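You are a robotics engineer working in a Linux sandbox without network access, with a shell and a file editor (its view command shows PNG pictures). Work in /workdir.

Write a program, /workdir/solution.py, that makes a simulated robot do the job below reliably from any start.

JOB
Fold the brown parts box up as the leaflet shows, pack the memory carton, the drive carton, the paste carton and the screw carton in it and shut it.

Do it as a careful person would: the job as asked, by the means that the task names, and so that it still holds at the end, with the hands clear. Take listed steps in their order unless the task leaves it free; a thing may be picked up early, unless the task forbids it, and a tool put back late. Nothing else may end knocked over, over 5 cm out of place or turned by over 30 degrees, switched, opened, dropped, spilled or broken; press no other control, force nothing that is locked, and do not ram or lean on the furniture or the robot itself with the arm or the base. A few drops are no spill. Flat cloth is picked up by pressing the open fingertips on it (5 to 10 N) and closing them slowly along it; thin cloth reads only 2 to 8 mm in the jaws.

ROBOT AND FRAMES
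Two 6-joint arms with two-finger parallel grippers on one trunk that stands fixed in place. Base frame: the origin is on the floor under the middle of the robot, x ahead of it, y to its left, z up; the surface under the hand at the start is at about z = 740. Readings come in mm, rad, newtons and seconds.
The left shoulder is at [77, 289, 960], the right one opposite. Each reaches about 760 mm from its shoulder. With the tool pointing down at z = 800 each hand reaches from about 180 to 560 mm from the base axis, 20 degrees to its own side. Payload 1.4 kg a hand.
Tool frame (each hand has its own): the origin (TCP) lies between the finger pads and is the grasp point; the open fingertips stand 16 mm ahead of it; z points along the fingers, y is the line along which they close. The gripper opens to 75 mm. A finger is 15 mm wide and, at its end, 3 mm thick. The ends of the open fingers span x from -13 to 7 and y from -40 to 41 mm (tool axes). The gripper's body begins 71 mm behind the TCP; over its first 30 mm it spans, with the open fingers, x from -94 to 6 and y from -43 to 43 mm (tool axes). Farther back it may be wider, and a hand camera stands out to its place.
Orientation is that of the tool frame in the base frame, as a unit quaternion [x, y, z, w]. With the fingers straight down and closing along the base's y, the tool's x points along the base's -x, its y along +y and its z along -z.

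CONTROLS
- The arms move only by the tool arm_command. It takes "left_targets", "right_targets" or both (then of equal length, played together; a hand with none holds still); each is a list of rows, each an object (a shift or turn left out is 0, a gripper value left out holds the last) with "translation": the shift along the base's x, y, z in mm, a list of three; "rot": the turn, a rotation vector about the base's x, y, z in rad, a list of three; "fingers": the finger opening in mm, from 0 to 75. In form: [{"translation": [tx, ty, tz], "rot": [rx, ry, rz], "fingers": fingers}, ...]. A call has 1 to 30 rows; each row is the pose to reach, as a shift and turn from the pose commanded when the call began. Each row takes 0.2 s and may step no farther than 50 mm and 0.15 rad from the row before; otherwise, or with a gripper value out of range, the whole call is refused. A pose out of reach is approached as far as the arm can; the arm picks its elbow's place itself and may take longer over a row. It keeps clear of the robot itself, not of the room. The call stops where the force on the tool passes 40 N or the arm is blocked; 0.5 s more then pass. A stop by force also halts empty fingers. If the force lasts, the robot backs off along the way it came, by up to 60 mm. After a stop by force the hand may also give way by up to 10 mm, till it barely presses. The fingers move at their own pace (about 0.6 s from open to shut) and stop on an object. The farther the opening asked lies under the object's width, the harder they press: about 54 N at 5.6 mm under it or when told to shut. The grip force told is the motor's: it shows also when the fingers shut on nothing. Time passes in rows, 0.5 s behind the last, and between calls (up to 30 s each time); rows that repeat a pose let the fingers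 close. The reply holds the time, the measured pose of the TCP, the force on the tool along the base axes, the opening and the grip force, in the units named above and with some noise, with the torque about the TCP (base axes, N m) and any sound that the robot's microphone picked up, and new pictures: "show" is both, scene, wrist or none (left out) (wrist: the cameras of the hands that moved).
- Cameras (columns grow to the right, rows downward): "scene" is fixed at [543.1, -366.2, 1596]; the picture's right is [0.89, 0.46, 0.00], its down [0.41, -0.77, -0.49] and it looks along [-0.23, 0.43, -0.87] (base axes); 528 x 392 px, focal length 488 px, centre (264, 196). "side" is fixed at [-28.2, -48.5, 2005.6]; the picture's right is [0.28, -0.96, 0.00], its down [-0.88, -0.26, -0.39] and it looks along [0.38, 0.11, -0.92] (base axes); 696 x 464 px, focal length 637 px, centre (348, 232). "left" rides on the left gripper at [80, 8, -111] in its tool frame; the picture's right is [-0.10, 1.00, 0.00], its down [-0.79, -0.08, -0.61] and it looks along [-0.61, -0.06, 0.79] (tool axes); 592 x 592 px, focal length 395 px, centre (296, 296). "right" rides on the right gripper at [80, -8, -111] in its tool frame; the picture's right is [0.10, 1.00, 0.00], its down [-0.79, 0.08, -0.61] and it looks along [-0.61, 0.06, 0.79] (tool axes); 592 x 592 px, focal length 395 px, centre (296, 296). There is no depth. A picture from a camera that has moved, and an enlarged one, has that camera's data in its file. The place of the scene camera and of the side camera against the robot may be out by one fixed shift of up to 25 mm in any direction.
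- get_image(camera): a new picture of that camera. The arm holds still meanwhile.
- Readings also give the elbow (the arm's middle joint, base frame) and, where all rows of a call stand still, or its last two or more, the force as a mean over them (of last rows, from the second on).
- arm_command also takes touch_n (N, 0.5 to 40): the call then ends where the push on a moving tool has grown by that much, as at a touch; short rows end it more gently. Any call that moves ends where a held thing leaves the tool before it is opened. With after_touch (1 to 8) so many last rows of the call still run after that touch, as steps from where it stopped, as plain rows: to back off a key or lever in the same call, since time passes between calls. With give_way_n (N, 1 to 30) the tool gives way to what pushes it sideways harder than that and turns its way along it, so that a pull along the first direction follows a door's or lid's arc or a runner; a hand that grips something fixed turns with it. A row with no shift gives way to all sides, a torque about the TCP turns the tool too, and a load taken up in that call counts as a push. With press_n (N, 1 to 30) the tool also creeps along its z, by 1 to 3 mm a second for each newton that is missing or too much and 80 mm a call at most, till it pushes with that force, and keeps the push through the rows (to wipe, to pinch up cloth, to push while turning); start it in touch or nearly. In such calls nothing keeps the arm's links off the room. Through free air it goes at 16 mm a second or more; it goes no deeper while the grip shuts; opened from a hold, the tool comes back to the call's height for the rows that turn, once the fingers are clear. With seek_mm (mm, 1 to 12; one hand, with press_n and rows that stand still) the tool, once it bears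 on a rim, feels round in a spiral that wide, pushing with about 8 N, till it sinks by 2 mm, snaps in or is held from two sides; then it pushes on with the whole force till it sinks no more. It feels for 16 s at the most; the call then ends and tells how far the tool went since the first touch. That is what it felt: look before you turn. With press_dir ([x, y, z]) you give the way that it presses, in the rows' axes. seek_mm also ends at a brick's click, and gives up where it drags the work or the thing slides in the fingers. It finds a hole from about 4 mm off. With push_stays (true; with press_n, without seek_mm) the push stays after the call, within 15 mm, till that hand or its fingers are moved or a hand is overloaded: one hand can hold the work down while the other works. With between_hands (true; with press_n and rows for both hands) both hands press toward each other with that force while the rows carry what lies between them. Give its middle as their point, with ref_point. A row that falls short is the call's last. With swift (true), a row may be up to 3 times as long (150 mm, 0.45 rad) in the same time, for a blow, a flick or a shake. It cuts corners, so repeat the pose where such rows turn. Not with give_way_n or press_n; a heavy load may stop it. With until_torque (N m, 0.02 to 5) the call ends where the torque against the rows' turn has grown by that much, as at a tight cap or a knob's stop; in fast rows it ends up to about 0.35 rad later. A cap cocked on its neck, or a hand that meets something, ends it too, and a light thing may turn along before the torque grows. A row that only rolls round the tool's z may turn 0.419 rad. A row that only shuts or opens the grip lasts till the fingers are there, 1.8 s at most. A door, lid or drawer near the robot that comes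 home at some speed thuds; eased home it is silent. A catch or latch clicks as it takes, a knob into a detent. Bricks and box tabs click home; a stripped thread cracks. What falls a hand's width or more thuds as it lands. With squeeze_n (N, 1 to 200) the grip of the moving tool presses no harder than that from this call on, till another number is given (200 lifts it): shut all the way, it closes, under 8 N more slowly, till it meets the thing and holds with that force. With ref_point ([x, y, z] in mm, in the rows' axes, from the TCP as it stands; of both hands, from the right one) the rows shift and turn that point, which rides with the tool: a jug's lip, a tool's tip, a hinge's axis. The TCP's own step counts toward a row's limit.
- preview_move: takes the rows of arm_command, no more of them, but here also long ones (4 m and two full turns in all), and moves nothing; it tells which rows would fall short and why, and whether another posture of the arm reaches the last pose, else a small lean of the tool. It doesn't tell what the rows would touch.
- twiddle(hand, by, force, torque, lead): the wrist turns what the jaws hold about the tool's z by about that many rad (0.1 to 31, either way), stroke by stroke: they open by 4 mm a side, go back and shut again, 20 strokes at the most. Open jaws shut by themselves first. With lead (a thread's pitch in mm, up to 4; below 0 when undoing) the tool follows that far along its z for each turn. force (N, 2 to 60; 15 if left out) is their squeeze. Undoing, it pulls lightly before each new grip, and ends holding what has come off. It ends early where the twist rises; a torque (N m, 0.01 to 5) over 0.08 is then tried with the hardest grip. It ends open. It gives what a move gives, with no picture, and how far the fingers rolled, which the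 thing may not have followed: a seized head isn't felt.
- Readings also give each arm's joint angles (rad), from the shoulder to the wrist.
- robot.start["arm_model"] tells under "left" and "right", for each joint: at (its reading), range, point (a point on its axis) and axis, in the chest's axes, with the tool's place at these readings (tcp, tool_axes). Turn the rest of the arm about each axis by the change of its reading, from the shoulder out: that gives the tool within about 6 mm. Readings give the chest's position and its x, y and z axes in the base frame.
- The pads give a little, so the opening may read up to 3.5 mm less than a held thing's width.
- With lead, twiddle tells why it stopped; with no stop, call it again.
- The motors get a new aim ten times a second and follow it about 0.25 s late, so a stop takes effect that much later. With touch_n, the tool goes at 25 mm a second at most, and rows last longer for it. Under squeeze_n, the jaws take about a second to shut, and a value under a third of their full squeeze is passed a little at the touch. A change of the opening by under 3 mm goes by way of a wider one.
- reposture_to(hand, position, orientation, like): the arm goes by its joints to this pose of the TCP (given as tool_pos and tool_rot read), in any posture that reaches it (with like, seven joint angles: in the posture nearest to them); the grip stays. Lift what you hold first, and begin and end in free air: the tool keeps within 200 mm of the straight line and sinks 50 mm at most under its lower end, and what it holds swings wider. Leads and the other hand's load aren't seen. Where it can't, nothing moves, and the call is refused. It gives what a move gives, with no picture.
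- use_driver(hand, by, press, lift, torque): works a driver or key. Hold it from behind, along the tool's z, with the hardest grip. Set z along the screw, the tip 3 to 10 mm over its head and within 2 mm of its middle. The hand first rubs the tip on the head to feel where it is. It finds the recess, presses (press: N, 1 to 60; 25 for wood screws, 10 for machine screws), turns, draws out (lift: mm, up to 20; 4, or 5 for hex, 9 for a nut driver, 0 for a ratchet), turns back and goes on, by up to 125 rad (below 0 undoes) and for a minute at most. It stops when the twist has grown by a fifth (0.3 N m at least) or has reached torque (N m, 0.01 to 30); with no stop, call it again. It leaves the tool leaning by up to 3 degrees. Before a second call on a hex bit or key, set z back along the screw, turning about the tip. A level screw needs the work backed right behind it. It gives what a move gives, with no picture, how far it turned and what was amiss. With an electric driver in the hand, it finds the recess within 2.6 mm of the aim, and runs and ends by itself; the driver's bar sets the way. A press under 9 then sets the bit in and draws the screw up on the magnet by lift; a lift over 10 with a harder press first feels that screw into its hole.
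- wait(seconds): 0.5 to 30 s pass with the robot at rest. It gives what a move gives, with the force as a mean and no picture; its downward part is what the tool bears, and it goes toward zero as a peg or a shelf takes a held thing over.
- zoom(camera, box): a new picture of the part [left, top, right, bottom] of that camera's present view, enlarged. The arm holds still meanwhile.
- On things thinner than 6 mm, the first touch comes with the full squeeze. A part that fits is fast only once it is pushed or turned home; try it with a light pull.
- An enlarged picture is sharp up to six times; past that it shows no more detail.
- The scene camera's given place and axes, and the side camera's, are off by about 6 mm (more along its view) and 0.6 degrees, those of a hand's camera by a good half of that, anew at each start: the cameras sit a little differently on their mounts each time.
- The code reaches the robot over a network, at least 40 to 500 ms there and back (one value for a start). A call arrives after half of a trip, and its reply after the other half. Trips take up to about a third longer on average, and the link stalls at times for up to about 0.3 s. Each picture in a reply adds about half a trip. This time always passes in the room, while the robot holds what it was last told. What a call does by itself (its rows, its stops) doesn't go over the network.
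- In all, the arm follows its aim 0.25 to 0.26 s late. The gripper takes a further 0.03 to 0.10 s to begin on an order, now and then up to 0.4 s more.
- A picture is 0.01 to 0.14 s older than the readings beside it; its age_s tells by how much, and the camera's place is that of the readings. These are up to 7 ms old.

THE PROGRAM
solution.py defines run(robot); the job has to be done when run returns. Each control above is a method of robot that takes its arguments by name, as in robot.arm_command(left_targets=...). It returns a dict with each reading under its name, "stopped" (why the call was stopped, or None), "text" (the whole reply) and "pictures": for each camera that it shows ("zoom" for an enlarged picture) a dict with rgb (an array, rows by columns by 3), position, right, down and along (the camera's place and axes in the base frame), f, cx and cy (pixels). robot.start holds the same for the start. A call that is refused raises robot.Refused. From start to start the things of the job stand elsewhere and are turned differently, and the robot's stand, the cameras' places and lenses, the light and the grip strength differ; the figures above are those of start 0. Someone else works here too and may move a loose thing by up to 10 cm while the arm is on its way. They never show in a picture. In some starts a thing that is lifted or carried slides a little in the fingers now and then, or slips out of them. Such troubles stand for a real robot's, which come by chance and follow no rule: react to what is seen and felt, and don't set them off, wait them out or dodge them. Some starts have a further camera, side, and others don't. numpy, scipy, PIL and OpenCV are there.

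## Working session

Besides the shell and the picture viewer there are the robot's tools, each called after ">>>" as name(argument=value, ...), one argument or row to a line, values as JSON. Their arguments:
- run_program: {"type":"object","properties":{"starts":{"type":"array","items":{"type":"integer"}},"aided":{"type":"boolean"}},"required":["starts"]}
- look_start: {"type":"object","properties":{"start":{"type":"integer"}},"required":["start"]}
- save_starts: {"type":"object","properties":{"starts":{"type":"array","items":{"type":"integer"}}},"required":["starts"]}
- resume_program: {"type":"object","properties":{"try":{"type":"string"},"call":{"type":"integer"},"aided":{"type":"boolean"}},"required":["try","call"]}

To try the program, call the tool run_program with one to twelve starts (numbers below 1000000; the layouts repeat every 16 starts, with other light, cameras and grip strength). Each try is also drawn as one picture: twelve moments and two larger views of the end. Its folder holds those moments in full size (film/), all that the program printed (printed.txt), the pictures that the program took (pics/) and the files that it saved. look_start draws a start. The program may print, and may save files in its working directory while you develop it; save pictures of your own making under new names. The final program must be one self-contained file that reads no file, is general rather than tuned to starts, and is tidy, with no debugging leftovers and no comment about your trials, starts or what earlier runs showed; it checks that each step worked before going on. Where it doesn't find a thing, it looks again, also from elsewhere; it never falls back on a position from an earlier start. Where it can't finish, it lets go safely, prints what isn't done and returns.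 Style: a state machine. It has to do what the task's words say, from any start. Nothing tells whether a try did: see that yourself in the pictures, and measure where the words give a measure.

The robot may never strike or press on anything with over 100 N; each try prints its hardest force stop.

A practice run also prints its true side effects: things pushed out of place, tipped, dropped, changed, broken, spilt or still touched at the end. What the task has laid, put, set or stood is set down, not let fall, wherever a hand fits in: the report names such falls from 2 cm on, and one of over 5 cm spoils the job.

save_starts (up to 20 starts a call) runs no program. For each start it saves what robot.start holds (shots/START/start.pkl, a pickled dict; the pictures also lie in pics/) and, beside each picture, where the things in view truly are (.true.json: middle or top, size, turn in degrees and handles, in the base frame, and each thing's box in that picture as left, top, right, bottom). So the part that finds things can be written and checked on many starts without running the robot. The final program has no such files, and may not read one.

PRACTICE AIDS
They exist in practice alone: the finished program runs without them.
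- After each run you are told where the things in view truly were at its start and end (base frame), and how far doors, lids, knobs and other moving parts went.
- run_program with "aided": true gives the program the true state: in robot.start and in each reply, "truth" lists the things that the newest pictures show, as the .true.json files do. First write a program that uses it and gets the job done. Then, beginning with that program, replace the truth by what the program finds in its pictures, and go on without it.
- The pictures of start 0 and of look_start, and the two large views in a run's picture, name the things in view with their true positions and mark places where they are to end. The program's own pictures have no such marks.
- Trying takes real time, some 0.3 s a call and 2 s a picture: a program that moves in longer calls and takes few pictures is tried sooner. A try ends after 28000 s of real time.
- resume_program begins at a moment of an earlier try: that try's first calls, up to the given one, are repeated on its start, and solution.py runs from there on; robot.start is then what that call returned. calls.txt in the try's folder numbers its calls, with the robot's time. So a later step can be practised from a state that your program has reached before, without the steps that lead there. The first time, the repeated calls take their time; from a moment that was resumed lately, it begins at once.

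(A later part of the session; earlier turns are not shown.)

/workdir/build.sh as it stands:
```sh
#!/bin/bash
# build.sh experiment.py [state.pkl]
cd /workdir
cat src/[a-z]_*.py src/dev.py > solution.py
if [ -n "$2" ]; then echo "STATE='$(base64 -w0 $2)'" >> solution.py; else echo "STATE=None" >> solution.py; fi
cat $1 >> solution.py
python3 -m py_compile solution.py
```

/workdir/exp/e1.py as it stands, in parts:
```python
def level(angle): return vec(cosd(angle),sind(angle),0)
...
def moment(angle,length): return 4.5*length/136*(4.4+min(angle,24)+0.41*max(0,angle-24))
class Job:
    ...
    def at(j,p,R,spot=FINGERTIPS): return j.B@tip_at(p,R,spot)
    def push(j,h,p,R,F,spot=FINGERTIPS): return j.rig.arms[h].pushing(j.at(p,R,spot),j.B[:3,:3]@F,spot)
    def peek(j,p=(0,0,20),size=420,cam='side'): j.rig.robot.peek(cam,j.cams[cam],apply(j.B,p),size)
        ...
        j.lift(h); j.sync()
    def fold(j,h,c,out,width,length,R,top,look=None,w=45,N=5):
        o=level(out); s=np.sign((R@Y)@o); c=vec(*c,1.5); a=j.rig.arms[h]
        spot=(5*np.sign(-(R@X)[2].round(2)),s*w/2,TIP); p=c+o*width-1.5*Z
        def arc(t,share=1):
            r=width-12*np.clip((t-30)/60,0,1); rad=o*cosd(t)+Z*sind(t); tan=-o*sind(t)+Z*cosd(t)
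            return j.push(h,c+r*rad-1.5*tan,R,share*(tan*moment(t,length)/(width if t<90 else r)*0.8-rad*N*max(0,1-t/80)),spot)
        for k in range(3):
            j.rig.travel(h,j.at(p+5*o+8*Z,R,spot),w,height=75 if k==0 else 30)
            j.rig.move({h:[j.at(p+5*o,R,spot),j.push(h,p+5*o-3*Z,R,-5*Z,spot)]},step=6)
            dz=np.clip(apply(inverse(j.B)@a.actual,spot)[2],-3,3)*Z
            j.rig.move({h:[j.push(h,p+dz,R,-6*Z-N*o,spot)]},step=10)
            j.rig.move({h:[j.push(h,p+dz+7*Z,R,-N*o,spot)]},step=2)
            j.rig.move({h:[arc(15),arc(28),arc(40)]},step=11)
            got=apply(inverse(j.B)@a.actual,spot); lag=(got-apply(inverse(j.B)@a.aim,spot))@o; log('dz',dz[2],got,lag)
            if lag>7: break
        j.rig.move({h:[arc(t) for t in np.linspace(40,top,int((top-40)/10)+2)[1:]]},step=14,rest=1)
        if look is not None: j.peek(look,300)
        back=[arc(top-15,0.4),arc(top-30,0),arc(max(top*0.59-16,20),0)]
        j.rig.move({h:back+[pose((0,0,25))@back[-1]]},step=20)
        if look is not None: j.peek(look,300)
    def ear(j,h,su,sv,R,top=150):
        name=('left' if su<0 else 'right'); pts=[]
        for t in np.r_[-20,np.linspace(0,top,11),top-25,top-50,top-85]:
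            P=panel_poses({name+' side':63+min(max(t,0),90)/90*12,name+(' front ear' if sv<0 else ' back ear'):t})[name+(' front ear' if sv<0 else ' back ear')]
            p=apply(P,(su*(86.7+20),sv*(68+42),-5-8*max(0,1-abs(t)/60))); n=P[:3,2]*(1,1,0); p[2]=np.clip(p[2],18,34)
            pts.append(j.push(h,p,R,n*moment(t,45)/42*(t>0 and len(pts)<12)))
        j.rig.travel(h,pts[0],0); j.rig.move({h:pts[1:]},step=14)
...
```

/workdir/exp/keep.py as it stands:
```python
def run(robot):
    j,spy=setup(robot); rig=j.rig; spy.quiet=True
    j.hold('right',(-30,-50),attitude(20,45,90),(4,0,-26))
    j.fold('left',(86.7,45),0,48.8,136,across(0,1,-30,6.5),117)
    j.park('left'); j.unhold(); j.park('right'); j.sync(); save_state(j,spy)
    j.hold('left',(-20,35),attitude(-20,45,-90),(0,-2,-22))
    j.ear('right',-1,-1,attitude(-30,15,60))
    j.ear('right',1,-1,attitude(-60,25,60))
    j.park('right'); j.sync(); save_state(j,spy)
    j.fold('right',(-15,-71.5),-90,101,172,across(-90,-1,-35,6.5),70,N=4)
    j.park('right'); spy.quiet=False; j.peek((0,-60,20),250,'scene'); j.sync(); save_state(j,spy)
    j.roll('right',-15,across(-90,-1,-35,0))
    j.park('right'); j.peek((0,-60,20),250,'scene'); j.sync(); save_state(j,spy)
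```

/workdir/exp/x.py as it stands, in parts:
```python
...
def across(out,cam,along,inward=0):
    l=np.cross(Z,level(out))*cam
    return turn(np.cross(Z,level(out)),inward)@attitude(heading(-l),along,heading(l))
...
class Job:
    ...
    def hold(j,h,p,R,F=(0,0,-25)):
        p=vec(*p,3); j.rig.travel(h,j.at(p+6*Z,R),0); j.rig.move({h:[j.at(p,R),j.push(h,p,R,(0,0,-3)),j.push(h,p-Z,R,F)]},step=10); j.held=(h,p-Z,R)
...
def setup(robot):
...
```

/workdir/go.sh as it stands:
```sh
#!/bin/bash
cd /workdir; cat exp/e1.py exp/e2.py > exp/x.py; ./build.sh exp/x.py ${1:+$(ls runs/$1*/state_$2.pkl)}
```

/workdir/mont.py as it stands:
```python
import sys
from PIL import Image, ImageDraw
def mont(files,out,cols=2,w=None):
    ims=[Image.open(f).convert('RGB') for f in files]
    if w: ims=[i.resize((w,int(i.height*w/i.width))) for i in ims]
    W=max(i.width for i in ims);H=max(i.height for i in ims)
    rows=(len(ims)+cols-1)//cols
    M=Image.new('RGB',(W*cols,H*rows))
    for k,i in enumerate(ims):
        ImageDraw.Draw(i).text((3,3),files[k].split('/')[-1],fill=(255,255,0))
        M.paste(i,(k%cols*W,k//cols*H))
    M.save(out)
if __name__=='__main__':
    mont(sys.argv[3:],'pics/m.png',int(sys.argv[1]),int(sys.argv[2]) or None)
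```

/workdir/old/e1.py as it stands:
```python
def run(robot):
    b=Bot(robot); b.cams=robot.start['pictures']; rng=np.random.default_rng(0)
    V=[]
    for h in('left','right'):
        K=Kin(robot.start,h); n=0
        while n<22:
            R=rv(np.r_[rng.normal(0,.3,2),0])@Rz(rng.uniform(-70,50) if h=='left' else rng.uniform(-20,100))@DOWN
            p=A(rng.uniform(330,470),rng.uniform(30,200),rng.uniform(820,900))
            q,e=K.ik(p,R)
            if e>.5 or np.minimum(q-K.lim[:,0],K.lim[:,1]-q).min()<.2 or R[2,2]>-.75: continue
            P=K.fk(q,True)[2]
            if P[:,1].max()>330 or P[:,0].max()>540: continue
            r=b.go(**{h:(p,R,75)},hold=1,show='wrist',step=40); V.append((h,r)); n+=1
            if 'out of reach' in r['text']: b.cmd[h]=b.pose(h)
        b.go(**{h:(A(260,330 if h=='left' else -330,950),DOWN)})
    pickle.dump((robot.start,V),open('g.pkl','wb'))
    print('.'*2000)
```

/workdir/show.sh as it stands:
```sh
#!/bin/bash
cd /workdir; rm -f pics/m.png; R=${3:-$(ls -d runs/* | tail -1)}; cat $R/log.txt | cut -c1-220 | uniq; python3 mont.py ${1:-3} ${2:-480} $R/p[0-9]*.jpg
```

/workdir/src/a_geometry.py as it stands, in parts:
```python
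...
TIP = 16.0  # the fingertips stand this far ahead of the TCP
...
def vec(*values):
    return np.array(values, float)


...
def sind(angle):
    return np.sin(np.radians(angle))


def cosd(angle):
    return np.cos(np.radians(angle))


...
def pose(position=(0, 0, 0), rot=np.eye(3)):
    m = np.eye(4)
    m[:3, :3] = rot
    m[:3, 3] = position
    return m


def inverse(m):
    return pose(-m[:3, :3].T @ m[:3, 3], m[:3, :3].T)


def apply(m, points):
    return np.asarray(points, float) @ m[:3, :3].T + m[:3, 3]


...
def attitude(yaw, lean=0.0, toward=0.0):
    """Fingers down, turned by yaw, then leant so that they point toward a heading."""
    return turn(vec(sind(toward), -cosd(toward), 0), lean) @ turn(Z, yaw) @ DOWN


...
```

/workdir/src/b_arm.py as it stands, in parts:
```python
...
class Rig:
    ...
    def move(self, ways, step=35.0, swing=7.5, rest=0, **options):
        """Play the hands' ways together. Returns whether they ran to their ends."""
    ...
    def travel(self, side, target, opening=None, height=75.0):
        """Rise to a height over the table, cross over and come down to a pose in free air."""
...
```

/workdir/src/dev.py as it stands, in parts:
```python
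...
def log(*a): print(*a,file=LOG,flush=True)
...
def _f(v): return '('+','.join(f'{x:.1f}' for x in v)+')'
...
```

>>> resume_program(
  try="runs/026_start3",
  call=88,
  aided=true,
)

```text
start 3: the program ran to its end; ended at 238 s after 83 calls; force stops 0; side effects: parcel is still touched; parcel right side is still touched; picture: runs/034_start3/film.png
truly, at the start (base frame, mm): brown parts box middle [459.0, 149.0, 741.0], turned -1.0 degrees; memory carton middle [562.0, -151.0, 749.0], turned 95.0 degrees; brown parts box inside top [459.0, 151.0, 743.0], turned -1.0 degrees; drive carton middle [674.0, -203.0, 749.0], turned 27.0 degrees; paste carton middle [597.0, -272.0, 750.0], turned 3.0 degrees; screw carton middle [416.0, -141.0, 750.0], turned 48.0 degrees; yellow tray middle [455.0, -330.0, 752.0], turned -90.0 degrees; brown parts box left side middle [347.0, 151.0, 741.0], turned to -0.0 degrees (shut 90.0, open 0.0); brown parts box left front ear middle [346.0, 53.0, 741.0], turned to -0.0 degrees (shut 90.0, open 0.0); thumb screw middle [433.0, -440.0, 789.0], turned -90.0 degrees; brown parts box left back ear middle [349.0, 247.0, 741.0], turned to 0.0 degrees (shut 90.0, open 0.0); brown parts box front wall middle [457.0, 53.0, 741.0], turned to -0.0 degrees (shut 90.0, open 0.0); thumb screw middle [517.0, -440.0, 789.0], turned -90.0 degrees; brown parts box inner wall middle [457.0, -2.0, 741.0], turned to 0.0 degrees (shut 90.0, open 0.0); brown parts box wall top middle [457.0, 25.0, 741.0], turned to -0.0 degrees (shut 90.0, open 0.0); cracked fan middle [565.0, -335.0, 747.0], turned -82.0 degrees
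truly, at the end (base frame, mm): brown parts box middle [440.0, 152.0, 742.0], turned 4.0 degrees; memory carton middle [562.0, -151.0, 749.0], turned 95.0 degrees; brown parts box inside top [440.0, 153.0, 743.0], turned 4.0 degrees; drive carton middle [674.0, -203.0, 749.0], turned 27.0 degrees; paste carton middle [597.0, -272.0, 750.0], turned 3.0 degrees; screw carton middle [416.0, -141.0, 750.0], turned 48.0 degrees; brown parts box front wall middle [447.0, 56.0, 742.0], turned to 0.4 degrees (shut 90.0, open 0.0); brown parts box right back ear middle [542.0, 255.0, 753.0], turned to 0.1 degrees (shut 90.0, open 0.0); brown parts box right side middle [549.0, 159.0, 753.0], turned to 27.0 degrees (shut 90.0, open 0.0); brown parts box wall top middle [449.0, 28.0, 742.0], turned to 0.1 degrees (shut 90.0, open 0.0); brown parts box left front ear middle [350.0, 48.0, 763.0], turned to -0.1 degrees (shut 90.0, open 0.0); brown parts box inner wall middle [451.0, 1.0, 742.0], turned to -0.0 degrees (shut 90.0, open 0.0); brown parts box left side middle [343.0, 145.0, 764.0], turned to 63.0 degrees (shut 90.0, open 0.0); brown parts box back wall middle [434.0, 248.0, 742.0], turned to -0.1 degrees (shut 90.0, open 0.0); brown parts box right front ear middle [555.0, 62.0, 753.0], turned to 0.5 degrees (shut 90.0, open 0.0); brown parts box right lid wing middle [528.0, 349.0, 742.0], turned to 0.0 degrees (shut 90.0, open 0.0)
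truly, parts that move: brown parts box left side turns from 90 (shut) to 0 (open) degrees: -0 at the start, -0 to 63.1 on the way, 63 at the end; brown parts box left front ear turns from 90 (shut) to 0 (open) degrees: -0 at the start, -0.1 to -0 on the way, -0.1 at the end; brown parts box left back ear turns from 90 (shut) to 0 (open) degrees: 0 at the start, 0 to 0.1 on the way, 0.1 at the end; brown parts box front wall turns from 90 (shut) to 0 (open) degrees: -0 at the start, -0 to 0.5 on the way, 0.4 at the end; brown parts box inner wall turns from 90 (shut) to 0 (open) degrees: 0 at the start, 0 to 0 on the way, -0 at the end; brown parts box wall top turns from 90 (shut) to 0 (open) degrees: -0 at the start, -0 to 0.1 on the way, 0.1 at the end; brown parts box left lid wing turns from 90 (shut) to 0 (open) degrees: 0 at the start, 0 to 0 on the way, 0 at the end; brown parts box back wall turns from 90 (shut) to 0 (open) degrees: -0 at the start, -0.1 to -0 on the way, -0.1 at the end
```

```bash
cd /workdir; ./show.sh 4 350
```

```text
7 4.2 1.9 rest 1.1
10 7.2 5.9 rest 0.7
13 8.3 6.1 rest 0.3
16 10.8 9.2 rest -0.0
15 11.5 10.5 7 7.1 6.5 rest 1.0
15 9.5 7.6 5 4.2 2.7 rest 1.1
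15 10.5 9.2 3 3.0 1.8 rest 0.1
6 3.2 0.6 rest 0.9
27.0
```

```bash
cd /workdir; python3 - <<'E'
s=open('exp/e1.py').read()
i=s.index("    def fold("); k=s.index("    def ear(")
s=s[:i]+'''    def fold(j,h,c,out,width,length,R,top,look=None,w=55,N=9):
        o=level(out); s=np.sign((R@Y)@o); c=vec(*c,1.5); a=j.rig.arms[h]
        spot=(5*np.sign(-(R@X)[2].round(2)),s*w/2,TIP); p=c+o*width-1.5*Z
        def arc(t,share=1):
            r=width-12*np.clip((t-45)/45,0,1); rad=o*cosd(t)+Z*sind(t); tan=-o*sind(t)+Z*cosd(t)
            return j.push(h,c+r*rad-1.5*tan,R,share*(tan*moment(t,length)/(width if t<90 else r)*0.8-rad*np.interp(t,(28,45,80),(N,2.5,0))),spot)
        for k in range(4):
            j.rig.travel(h,j.at(p+5*o+8*Z,R,spot),w,height=75 if k==0 else 30)
            j.rig.move({h:[j.at(p+5*o,R,spot),j.push(h,p+5*o-3*Z,R,-5*Z,spot)]},step=6)
            dz=np.clip(apply(inverse(j.B)@a.actual,spot)[2],-3,3)*Z
            j.rig.move({h:[j.push(h,p+dz,R,-6*Z-5*o,spot)]},step=10)
            j.rig.move({h:[j.push(h,p+dz+5*Z,R,-6*o,spot)]},step=2.5)
            j.rig.move({h:[arc(10),arc(20),arc(28),arc(36),arc(45)]},step=11)
            got=apply(inverse(j.B)@a.actual,spot); lag=(got-apply(inverse(j.B)@a.aim,spot))@o; log('dz',dz[2].round(1),got,lag.round(1))
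            if lag>7: break
        j.rig.move({h:[arc(t) for t in np.linspace(45,top,int((top-45)/10)+2)[1:]]},step=14,rest=1)
        if look is not None: j.peek(look,300)
        back=[arc(top-15,0.4),arc(top-30,0),arc(max(top*0.59-16,20),0)]
        j.rig.move({h:back+[pose((0,0,25))@back[-1]]},step=20)
        if look is not None: j.peek(look,300)
'''+s[k:]
open('exp/e1.py','w').write(s)
s=open('exp/keep.py').read().replace("6.5)","5.5)").replace("N=4","N=5")
open('exp/e2.py','w').write(s)
E
./go.sh 026_start3 88
```

```text
(no output)
```

>>> resume_program(
  try="runs/026_start3",
  call=88,
  aided=true,
)

```text
start 3: the program ran to its end; ended at 264 s after 64 calls; force stops 0; side effects: parcel is still touched; picture: runs/035_start3/film.png
truly, at the start (base frame, mm): brown parts box middle [459.0, 149.0, 741.0], turned -1.0 degrees; memory carton middle [562.0, -151.0, 749.0], turned 95.0 degrees; brown parts box inside top [459.0, 151.0, 743.0], turned -1.0 degrees; drive carton middle [674.0, -203.0, 749.0], turned 27.0 degrees; paste carton middle [597.0, -272.0, 750.0], turned 3.0 degrees; screw carton middle [416.0, -141.0, 750.0], turned 48.0 degrees; yellow tray middle [455.0, -330.0, 752.0], turned -90.0 degrees; brown parts box left side middle [347.0, 151.0, 741.0], turned to -0.0 degrees (shut 90.0, open 0.0); brown parts box left front ear middle [346.0, 53.0, 741.0], turned to -0.0 degrees (shut 90.0, open 0.0); thumb screw middle [433.0, -440.0, 789.0], turned -90.0 degrees; brown parts box left back ear middle [349.0, 247.0, 741.0], turned to 0.0 degrees (shut 90.0, open 0.0); brown parts box front wall middle [457.0, 53.0, 741.0], turned to -0.0 degrees (shut 90.0, open 0.0); thumb screw middle [517.0, -440.0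, 789.0], turned -90.0 degrees; brown parts box inner wall middle [457.0, -2.0, 741.0], turned to 0.0 degrees (shut 90.0, open 0.0); brown parts box wall top middle [457.0, 25.0, 741.0], turned to -0.0 degrees (shut 90.0, open 0.0); cracked fan middle [565.0, -335.0, 747.0], turned -82.0 degrees
truly, at the end (base frame, mm): brown parts box middle [439.0, 151.0, 741.0], turned 4.0 degrees; memory carton middle [562.0, -151.0, 749.0], turned 95.0 degrees; brown parts box inside top [439.0, 153.0, 743.0], turned 4.0 degrees; drive carton middle [674.0, -203.0, 749.0], turned 27.0 degrees; paste carton middle [597.0, -272.0, 750.0], turned 3.0 degrees; screw carton middle [416.0, -141.0, 750.0], turned 48.0 degrees; brown parts box back wall middle [432.0, 247.0, 741.0], turned to 0.2 degrees (shut 90.0, open 0.0); brown parts box left side middle [335.0, 143.0, 758.0], turned to 41.7 degrees (shut 90.0, open 0.0); brown parts box left back ear middle [328.0, 239.0, 758.0], turned to 0.1 degrees (shut 90.0, open 0.0); brown parts box inner wall middle [444.0, 94.0, 767.0], turned to 5.6 degrees (shut 90.0, open 0.0); brown parts box left front ear middle [346.0, 102.0, 767.0], turned to 156.2 degrees (shut 90.0, open 0.0); brown parts box front wall middle [445.0, 77.0, 766.0], turned to 83.1 degrees (shut 90.0, open 0.0); brown parts box wall top middle [445.0, 77.0, 788.0], turned to 141.3 degrees (shut 90.0, open 0.0); brown parts box right side middle [549.0, 160.0, 748.0], turned to 14.8 degrees (shut 90.0, open 0.0); brown parts box right back ear middle [542.0, 255.0, 748.0], turned to 0.1 degrees (shut 90.0, open 0.0); brown parts box lid middle [425.0, 338.0, 742.0], turned to -0.2 degrees (shut 90.0, open 0.0)
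truly, parts that move: brown parts box left side turns from 90 (shut) to 0 (open) degrees: -0 at the start, -0 to 63.1 on the way, 41.7 at the end; brown parts box left front ear turns from 90 (shut) to 0 (open) degrees: -0 at the start, -5 to 168.6 on the way, 156.2 at the end; brown parts box left back ear turns from 90 (shut) to 0 (open) degrees: 0 at the start, 0 to 0.1 on the way, 0.1 at the end; brown parts box front wall turns from 90 (shut) to 0 (open) degrees: -0 at the start, -0 to 122.1 on the way, 83.1 at the end; brown parts box inner wall turns from 90 (shut) to 0 (open) degrees: 0 at the start, -11.4 to 11.8 on the way, 5.6 at the end; brown parts box wall top turns from 90 (shut) to 0 (open) degrees: -0 at the start, -0.9 to 154.3 on the way, 141.3 at the end; brown parts box left lid wing turns from 90 (shut) to 0 (open) degrees: 0 at the start, 0 to 0 on the way, 0 at the end; brown parts box back wall turns from 90 (shut) to 0 (open) degrees: -0 at the start, -0 to 0.2 on the way, 0.2 at the end
```

```bash
cd /workdir; ./show.sh 3 480
```

```text
dz -0.5 [100.1  47.6  31.9] -1.0
dz -0.4 [101.   46.8  31.7] -0.1
dz -0.7 [102.3  46.2  31.1] 1.2
dz -0.4 [105.6  45.9  32.4] 4.5
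place [436.9 151.2   4.1]
STATE 116
place [436.9 151.2   4.7]
STATE 124
dz -1.1 [ -15.1 -137.5   72. ] 6.5
dz -1.2 [ -16.8 -139.4   69.3] 8.4
 #138 T LS=57 RS=15 LF=71 FW=29 (439,151,741,4,0)
place [436.9 151.2   4.7]
STATE 139
 #140 248s r tip(-12.8,-205.8,26.5) lag(-0,-0,2) F(-2,-1,2) g50.2
 #141 252s r tip(-12.0,-55.9,83.0) lag(3,-4,5) F(-2,-4,4) g50.1
 #142 T LS=56 RS=15 LF=135 FW=109 WT=11 IW=9 (439,151,741,4,0)
 #143 253s r tip(-14.1,-46.8,54.5) lag(7,4,10) F(-0,-1,8) g50.2
 #144 T LS=51 RS=15 LF=158 FW=119 WT=36 IW=12 (439,151,741,4,0)
 #145 254s r tip(-19.2,-48.0,28.2) lag(14,23,15) F(-2,-1,5) g50.6
 #146 T LS=46 RS=15 LF=169 FW=122 WT=86 IW=10 (439,151,741,4,0)
 #147 258s r tip(-18.1,-63.5,33.9) lag(-1,-12,9) F(-6,-4,18) g13.1
 #148 T LS=42 RS=15 LF=157 FW=91 WT=154 IW=-11 (439,151,741,4,0)
 #149 260s r tip(-15.1,-67.5,67.9) lag(-0,1,-2) F(-0,1,-3) g30.1
 #150 264s r tip(-176.8,-368.7,145.1) lag(1,-1,1) F(-2,-1,-1) g30.1
 #151 T LS=42 RS=15 LF=156 FW=83 WT=141 IW=6 (439,151,741,4,0)
place [436.9 151.2   4.7]
STATE 152
```

View /workdir/pics/m.png

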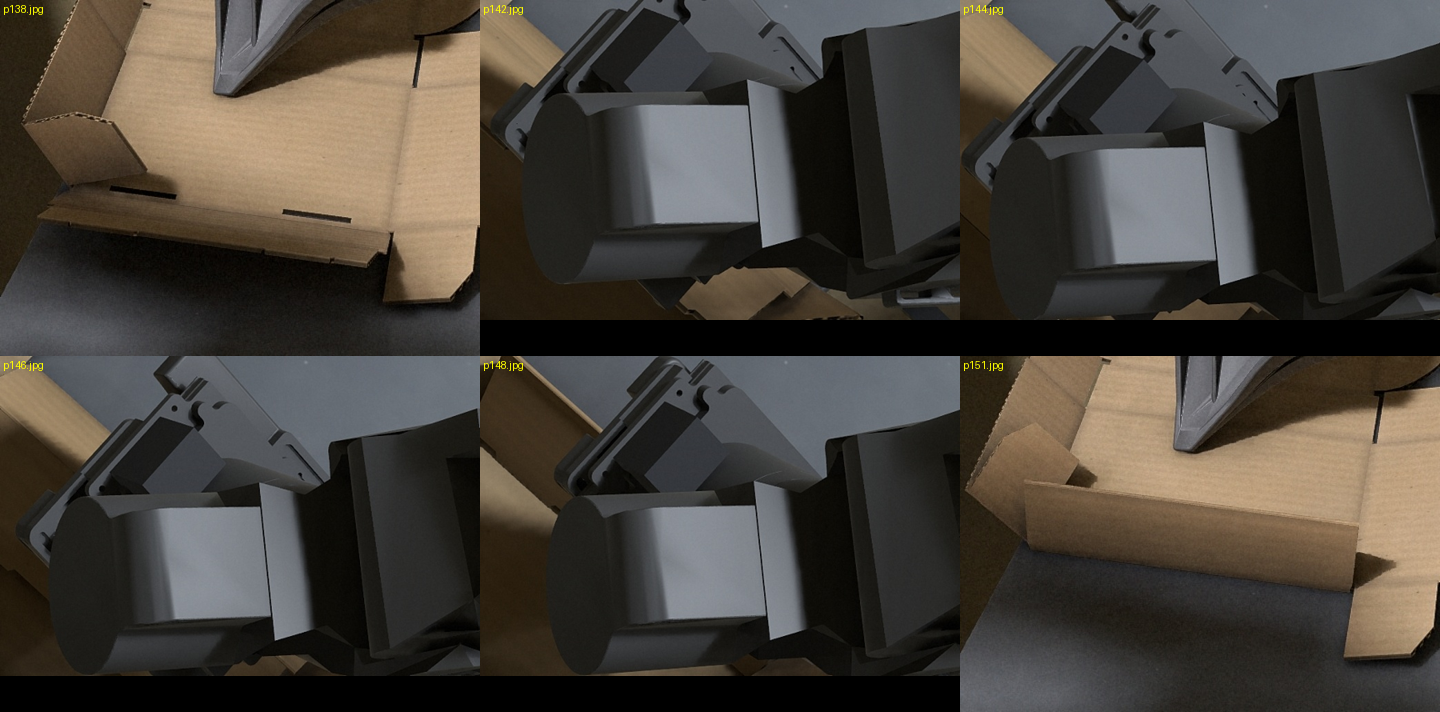

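```bash
cd /workdir; cp exp/e2.py exp/keep.py; cat > exp/e2.py <<'E'
def run(robot):
    j,spy=setup(robot); rig=j.rig; spy.quiet=True
    j.hold('right',(10,-50),attitude(20,45,90),(-2,0,-26))
    h='left'; a=rig.arms[h]; o=-X
    def ang():
        spy.truth.pop('left side',0); j.peek((-90,50,20),120,'side'); t=spy.truth
        return t.get('left side',{}).get('now')
    R=across(180,1,30,5.5); w=55; s=np.sign((R@Y)@o); spot=(5*np.sign(-(R@X)[2].round(2)),s*w/2,TIP); c=vec(-86.7,45,1.5)
    def arc(t,f=0):
        rad=o*cosd(t)+Z*sind(t); tan=-o*sind(t)+Z*cosd(t); return j.push(h,c+37*rad-1.5*tan,R,tan*f,spot)
    rig.travel(h,arc(40),w)
    for top,f,wait in ((118,2.5,0),(118,2.5,0),(118,2.5,0),(118,2.5,5),(118,2.5,30),(118,2.5,30)):
        rig.move({h:[arc(60),arc(80,f/2),arc(100,f),arc(top,f)]},step=14); m=ang(); lag=_f((a.actual-a.aim)[:3,3])
        if wait: spy.wait(seconds=wait); m=(m,ang())
        rig.move({h:[arc(100,0),arc(80),arc(50)]},step=14); log(top,f,wait,m,lag,'rest',ang())
    spy.wait(seconds=30); log(ang())
E
./go.sh 026_start3 88
```

```text
(no output)
```

>>> resume_program(
  try="runs/026_start3",
  call=88,
  aided=true,
)

```text
start 3: the program ran to its end; ended at 269 s after 35 calls; force stops 0; side effects: parcel is still touched; picture: runs/036_start3/film.png
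truly, at the start (base frame, mm): brown parts box middle [459.0, 149.0, 741.0], turned -1.0 degrees; memory carton middle [562.0, -151.0, 749.0], turned 95.0 degrees; brown parts box inside top [459.0, 151.0, 743.0], turned -1.0 degrees; drive carton middle [674.0, -203.0, 749.0], turned 27.0 degrees; paste carton middle [597.0, -272.0, 750.0], turned 3.0 degrees; screw carton middle [416.0, -141.0, 750.0], turned 48.0 degrees; yellow tray middle [455.0, -330.0, 752.0], turned -90.0 degrees; brown parts box left side middle [347.0, 151.0, 741.0], turned to -0.0 degrees (shut 90.0, open 0.0); brown parts box left front ear middle [346.0, 53.0, 741.0], turned to -0.0 degrees (shut 90.0, open 0.0); thumb screw middle [433.0, -440.0, 789.0], turned -90.0 degrees; brown parts box left back ear middle [349.0, 247.0, 741.0], turned to 0.0 degrees (shut 90.0, open 0.0); brown parts box front wall middle [457.0, 53.0, 741.0], turned to -0.0 degrees (shut 90.0, open 0.0); thumb screw middle [517.0, -440.0, 789.0], turned -90.0 degrees; brown parts box inner wall middle [457.0, -2.0, 741.0], turned to 0.0 degrees (shut 90.0, open 0.0); brown parts box wall top middle [457.0, 25.0, 741.0], turned to -0.0 degrees (shut 90.0, open 0.0); cracked fan middle [565.0, -335.0, 747.0], turned -82.0 degrees
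truly, at the end (base frame, mm): brown parts box middle [445.0, 147.0, 741.0], turned -1.0 degrees; memory carton middle [562.0, -151.0, 749.0], turned 95.0 degrees; brown parts box inside top [445.0, 149.0, 743.0], turned -1.0 degrees; drive carton middle [674.0, -203.0, 749.0], turned 27.0 degrees; paste carton middle [597.0, -272.0, 750.0], turned 3.0 degrees; screw carton middle [416.0, -141.0, 750.0], turned 48.0 degrees; brown parts box front wall middle [444.0, 51.0, 742.0], turned to 0.4 degrees (shut 90.0, open 0.0); brown parts box left side middle [348.0, 149.0, 764.0], turned to 64.7 degrees (shut 90.0, open 0.0); brown parts box left back ear middle [349.0, 244.0, 764.0], turned to 0.1 degrees (shut 90.0, open 0.0); brown parts box wall top middle [443.0, 23.0, 742.0], turned to 0.1 degrees (shut 90.0, open 0.0); brown parts box inner wall middle [443.0, -4.0, 742.0], turned to -0.0 degrees (shut 90.0, open 0.0); brown parts box right front ear middle [555.0, 49.0, 742.0], turned to 0.5 degrees (shut 90.0, open 0.0); brown parts box back wall middle [446.0, 244.0, 741.0], turned to 0.0 degrees (shut 90.0, open 0.0); brown parts box left front ear middle [347.0, 51.0, 764.0], turned to -0.1 degrees (shut 90.0, open 0.0); brown parts box right side middle [556.0, 146.0, 741.0], turned to 0.0 degrees (shut 90.0, open 0.0); brown parts box left lid wing middle [347.0, 339.0, 742.0], turned to 0.0 degrees (shut 90.0, open 0.0)
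truly, parts that move: brown parts box left side turns from 90 (shut) to 0 (open) degrees: -0 at the start, -0 to 116.5 on the way, 64.7 at the end; brown parts box left front ear turns from 90 (shut) to 0 (open) degrees: -0 at the start, -0.1 to -0 on the way, -0.1 at the end; brown parts box left back ear turns from 90 (shut) to 0 (open) degrees: 0 at the start, 0 to 0.1 on the way, 0.1 at the end; brown parts box front wall turns from 90 (shut) to 0 (open) degrees: -0 at the start, -0 to 0.5 on the way, 0.4 at the end; brown parts box inner wall turns from 90 (shut) to 0 (open) degrees: 0 at the start, 0 to 0 on the way, -0 at the end; brown parts box wall top turns from 90 (shut) to 0 (open) degrees: -0 at the start, -0 to 0.1 on the way, 0.1 at the end; brown parts box left lid wing turns from 90 (shut) to 0 (open) degrees: 0 at the start, 0 to 0 on the way, 0 at the end; brown parts box back wall turns from 90 (shut) to 0 (open) degrees: -0 at the start, -0 to -0 on the way, 0 at the end
```

```bash
cd /workdir; ./show.sh 3 480
```

```text
118 2.5 0 116.0 (-8.7,-2.0,0.0) rest 63.4
118 2.5 0 115.9 (-8.3,-1.2,0.6) rest 63.6
118 2.5 0 116.5 (-7.8,-1.5,0.9) rest 63.8
118 2.5 5 (116.0, 116.1) (-7.9,-1.6,0.9) rest 64.4
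118 2.5 30 (116.0, 116.4) (-8.2,-1.9,0.8) rest 64.8
118 2.5 30 (114.2, 115.6) (-9.0,-2.2,1.8) rest 64.8
64.7
```

```bash
cd /workdir && ls && wc -l src/*.py exp/*.py
```

```text
__pycache__
an.py
an2.py
build.sh
exp
fits.pkl
go.sh
lay.py
lib.py
mont.py
old
pics
rect.py
runs
s2.py
shots
show.sh
solution.py
src
srch.py
start0
  125 src/a_geometry.py
  234 src/b_arm.py
   84 src/c_view.py
  192 src/d_box.py
   67 src/dev.py
  107 exp/e1.py
   16 exp/e2.py
   13 exp/keep.py
  123 exp/x.py
  961 total
```

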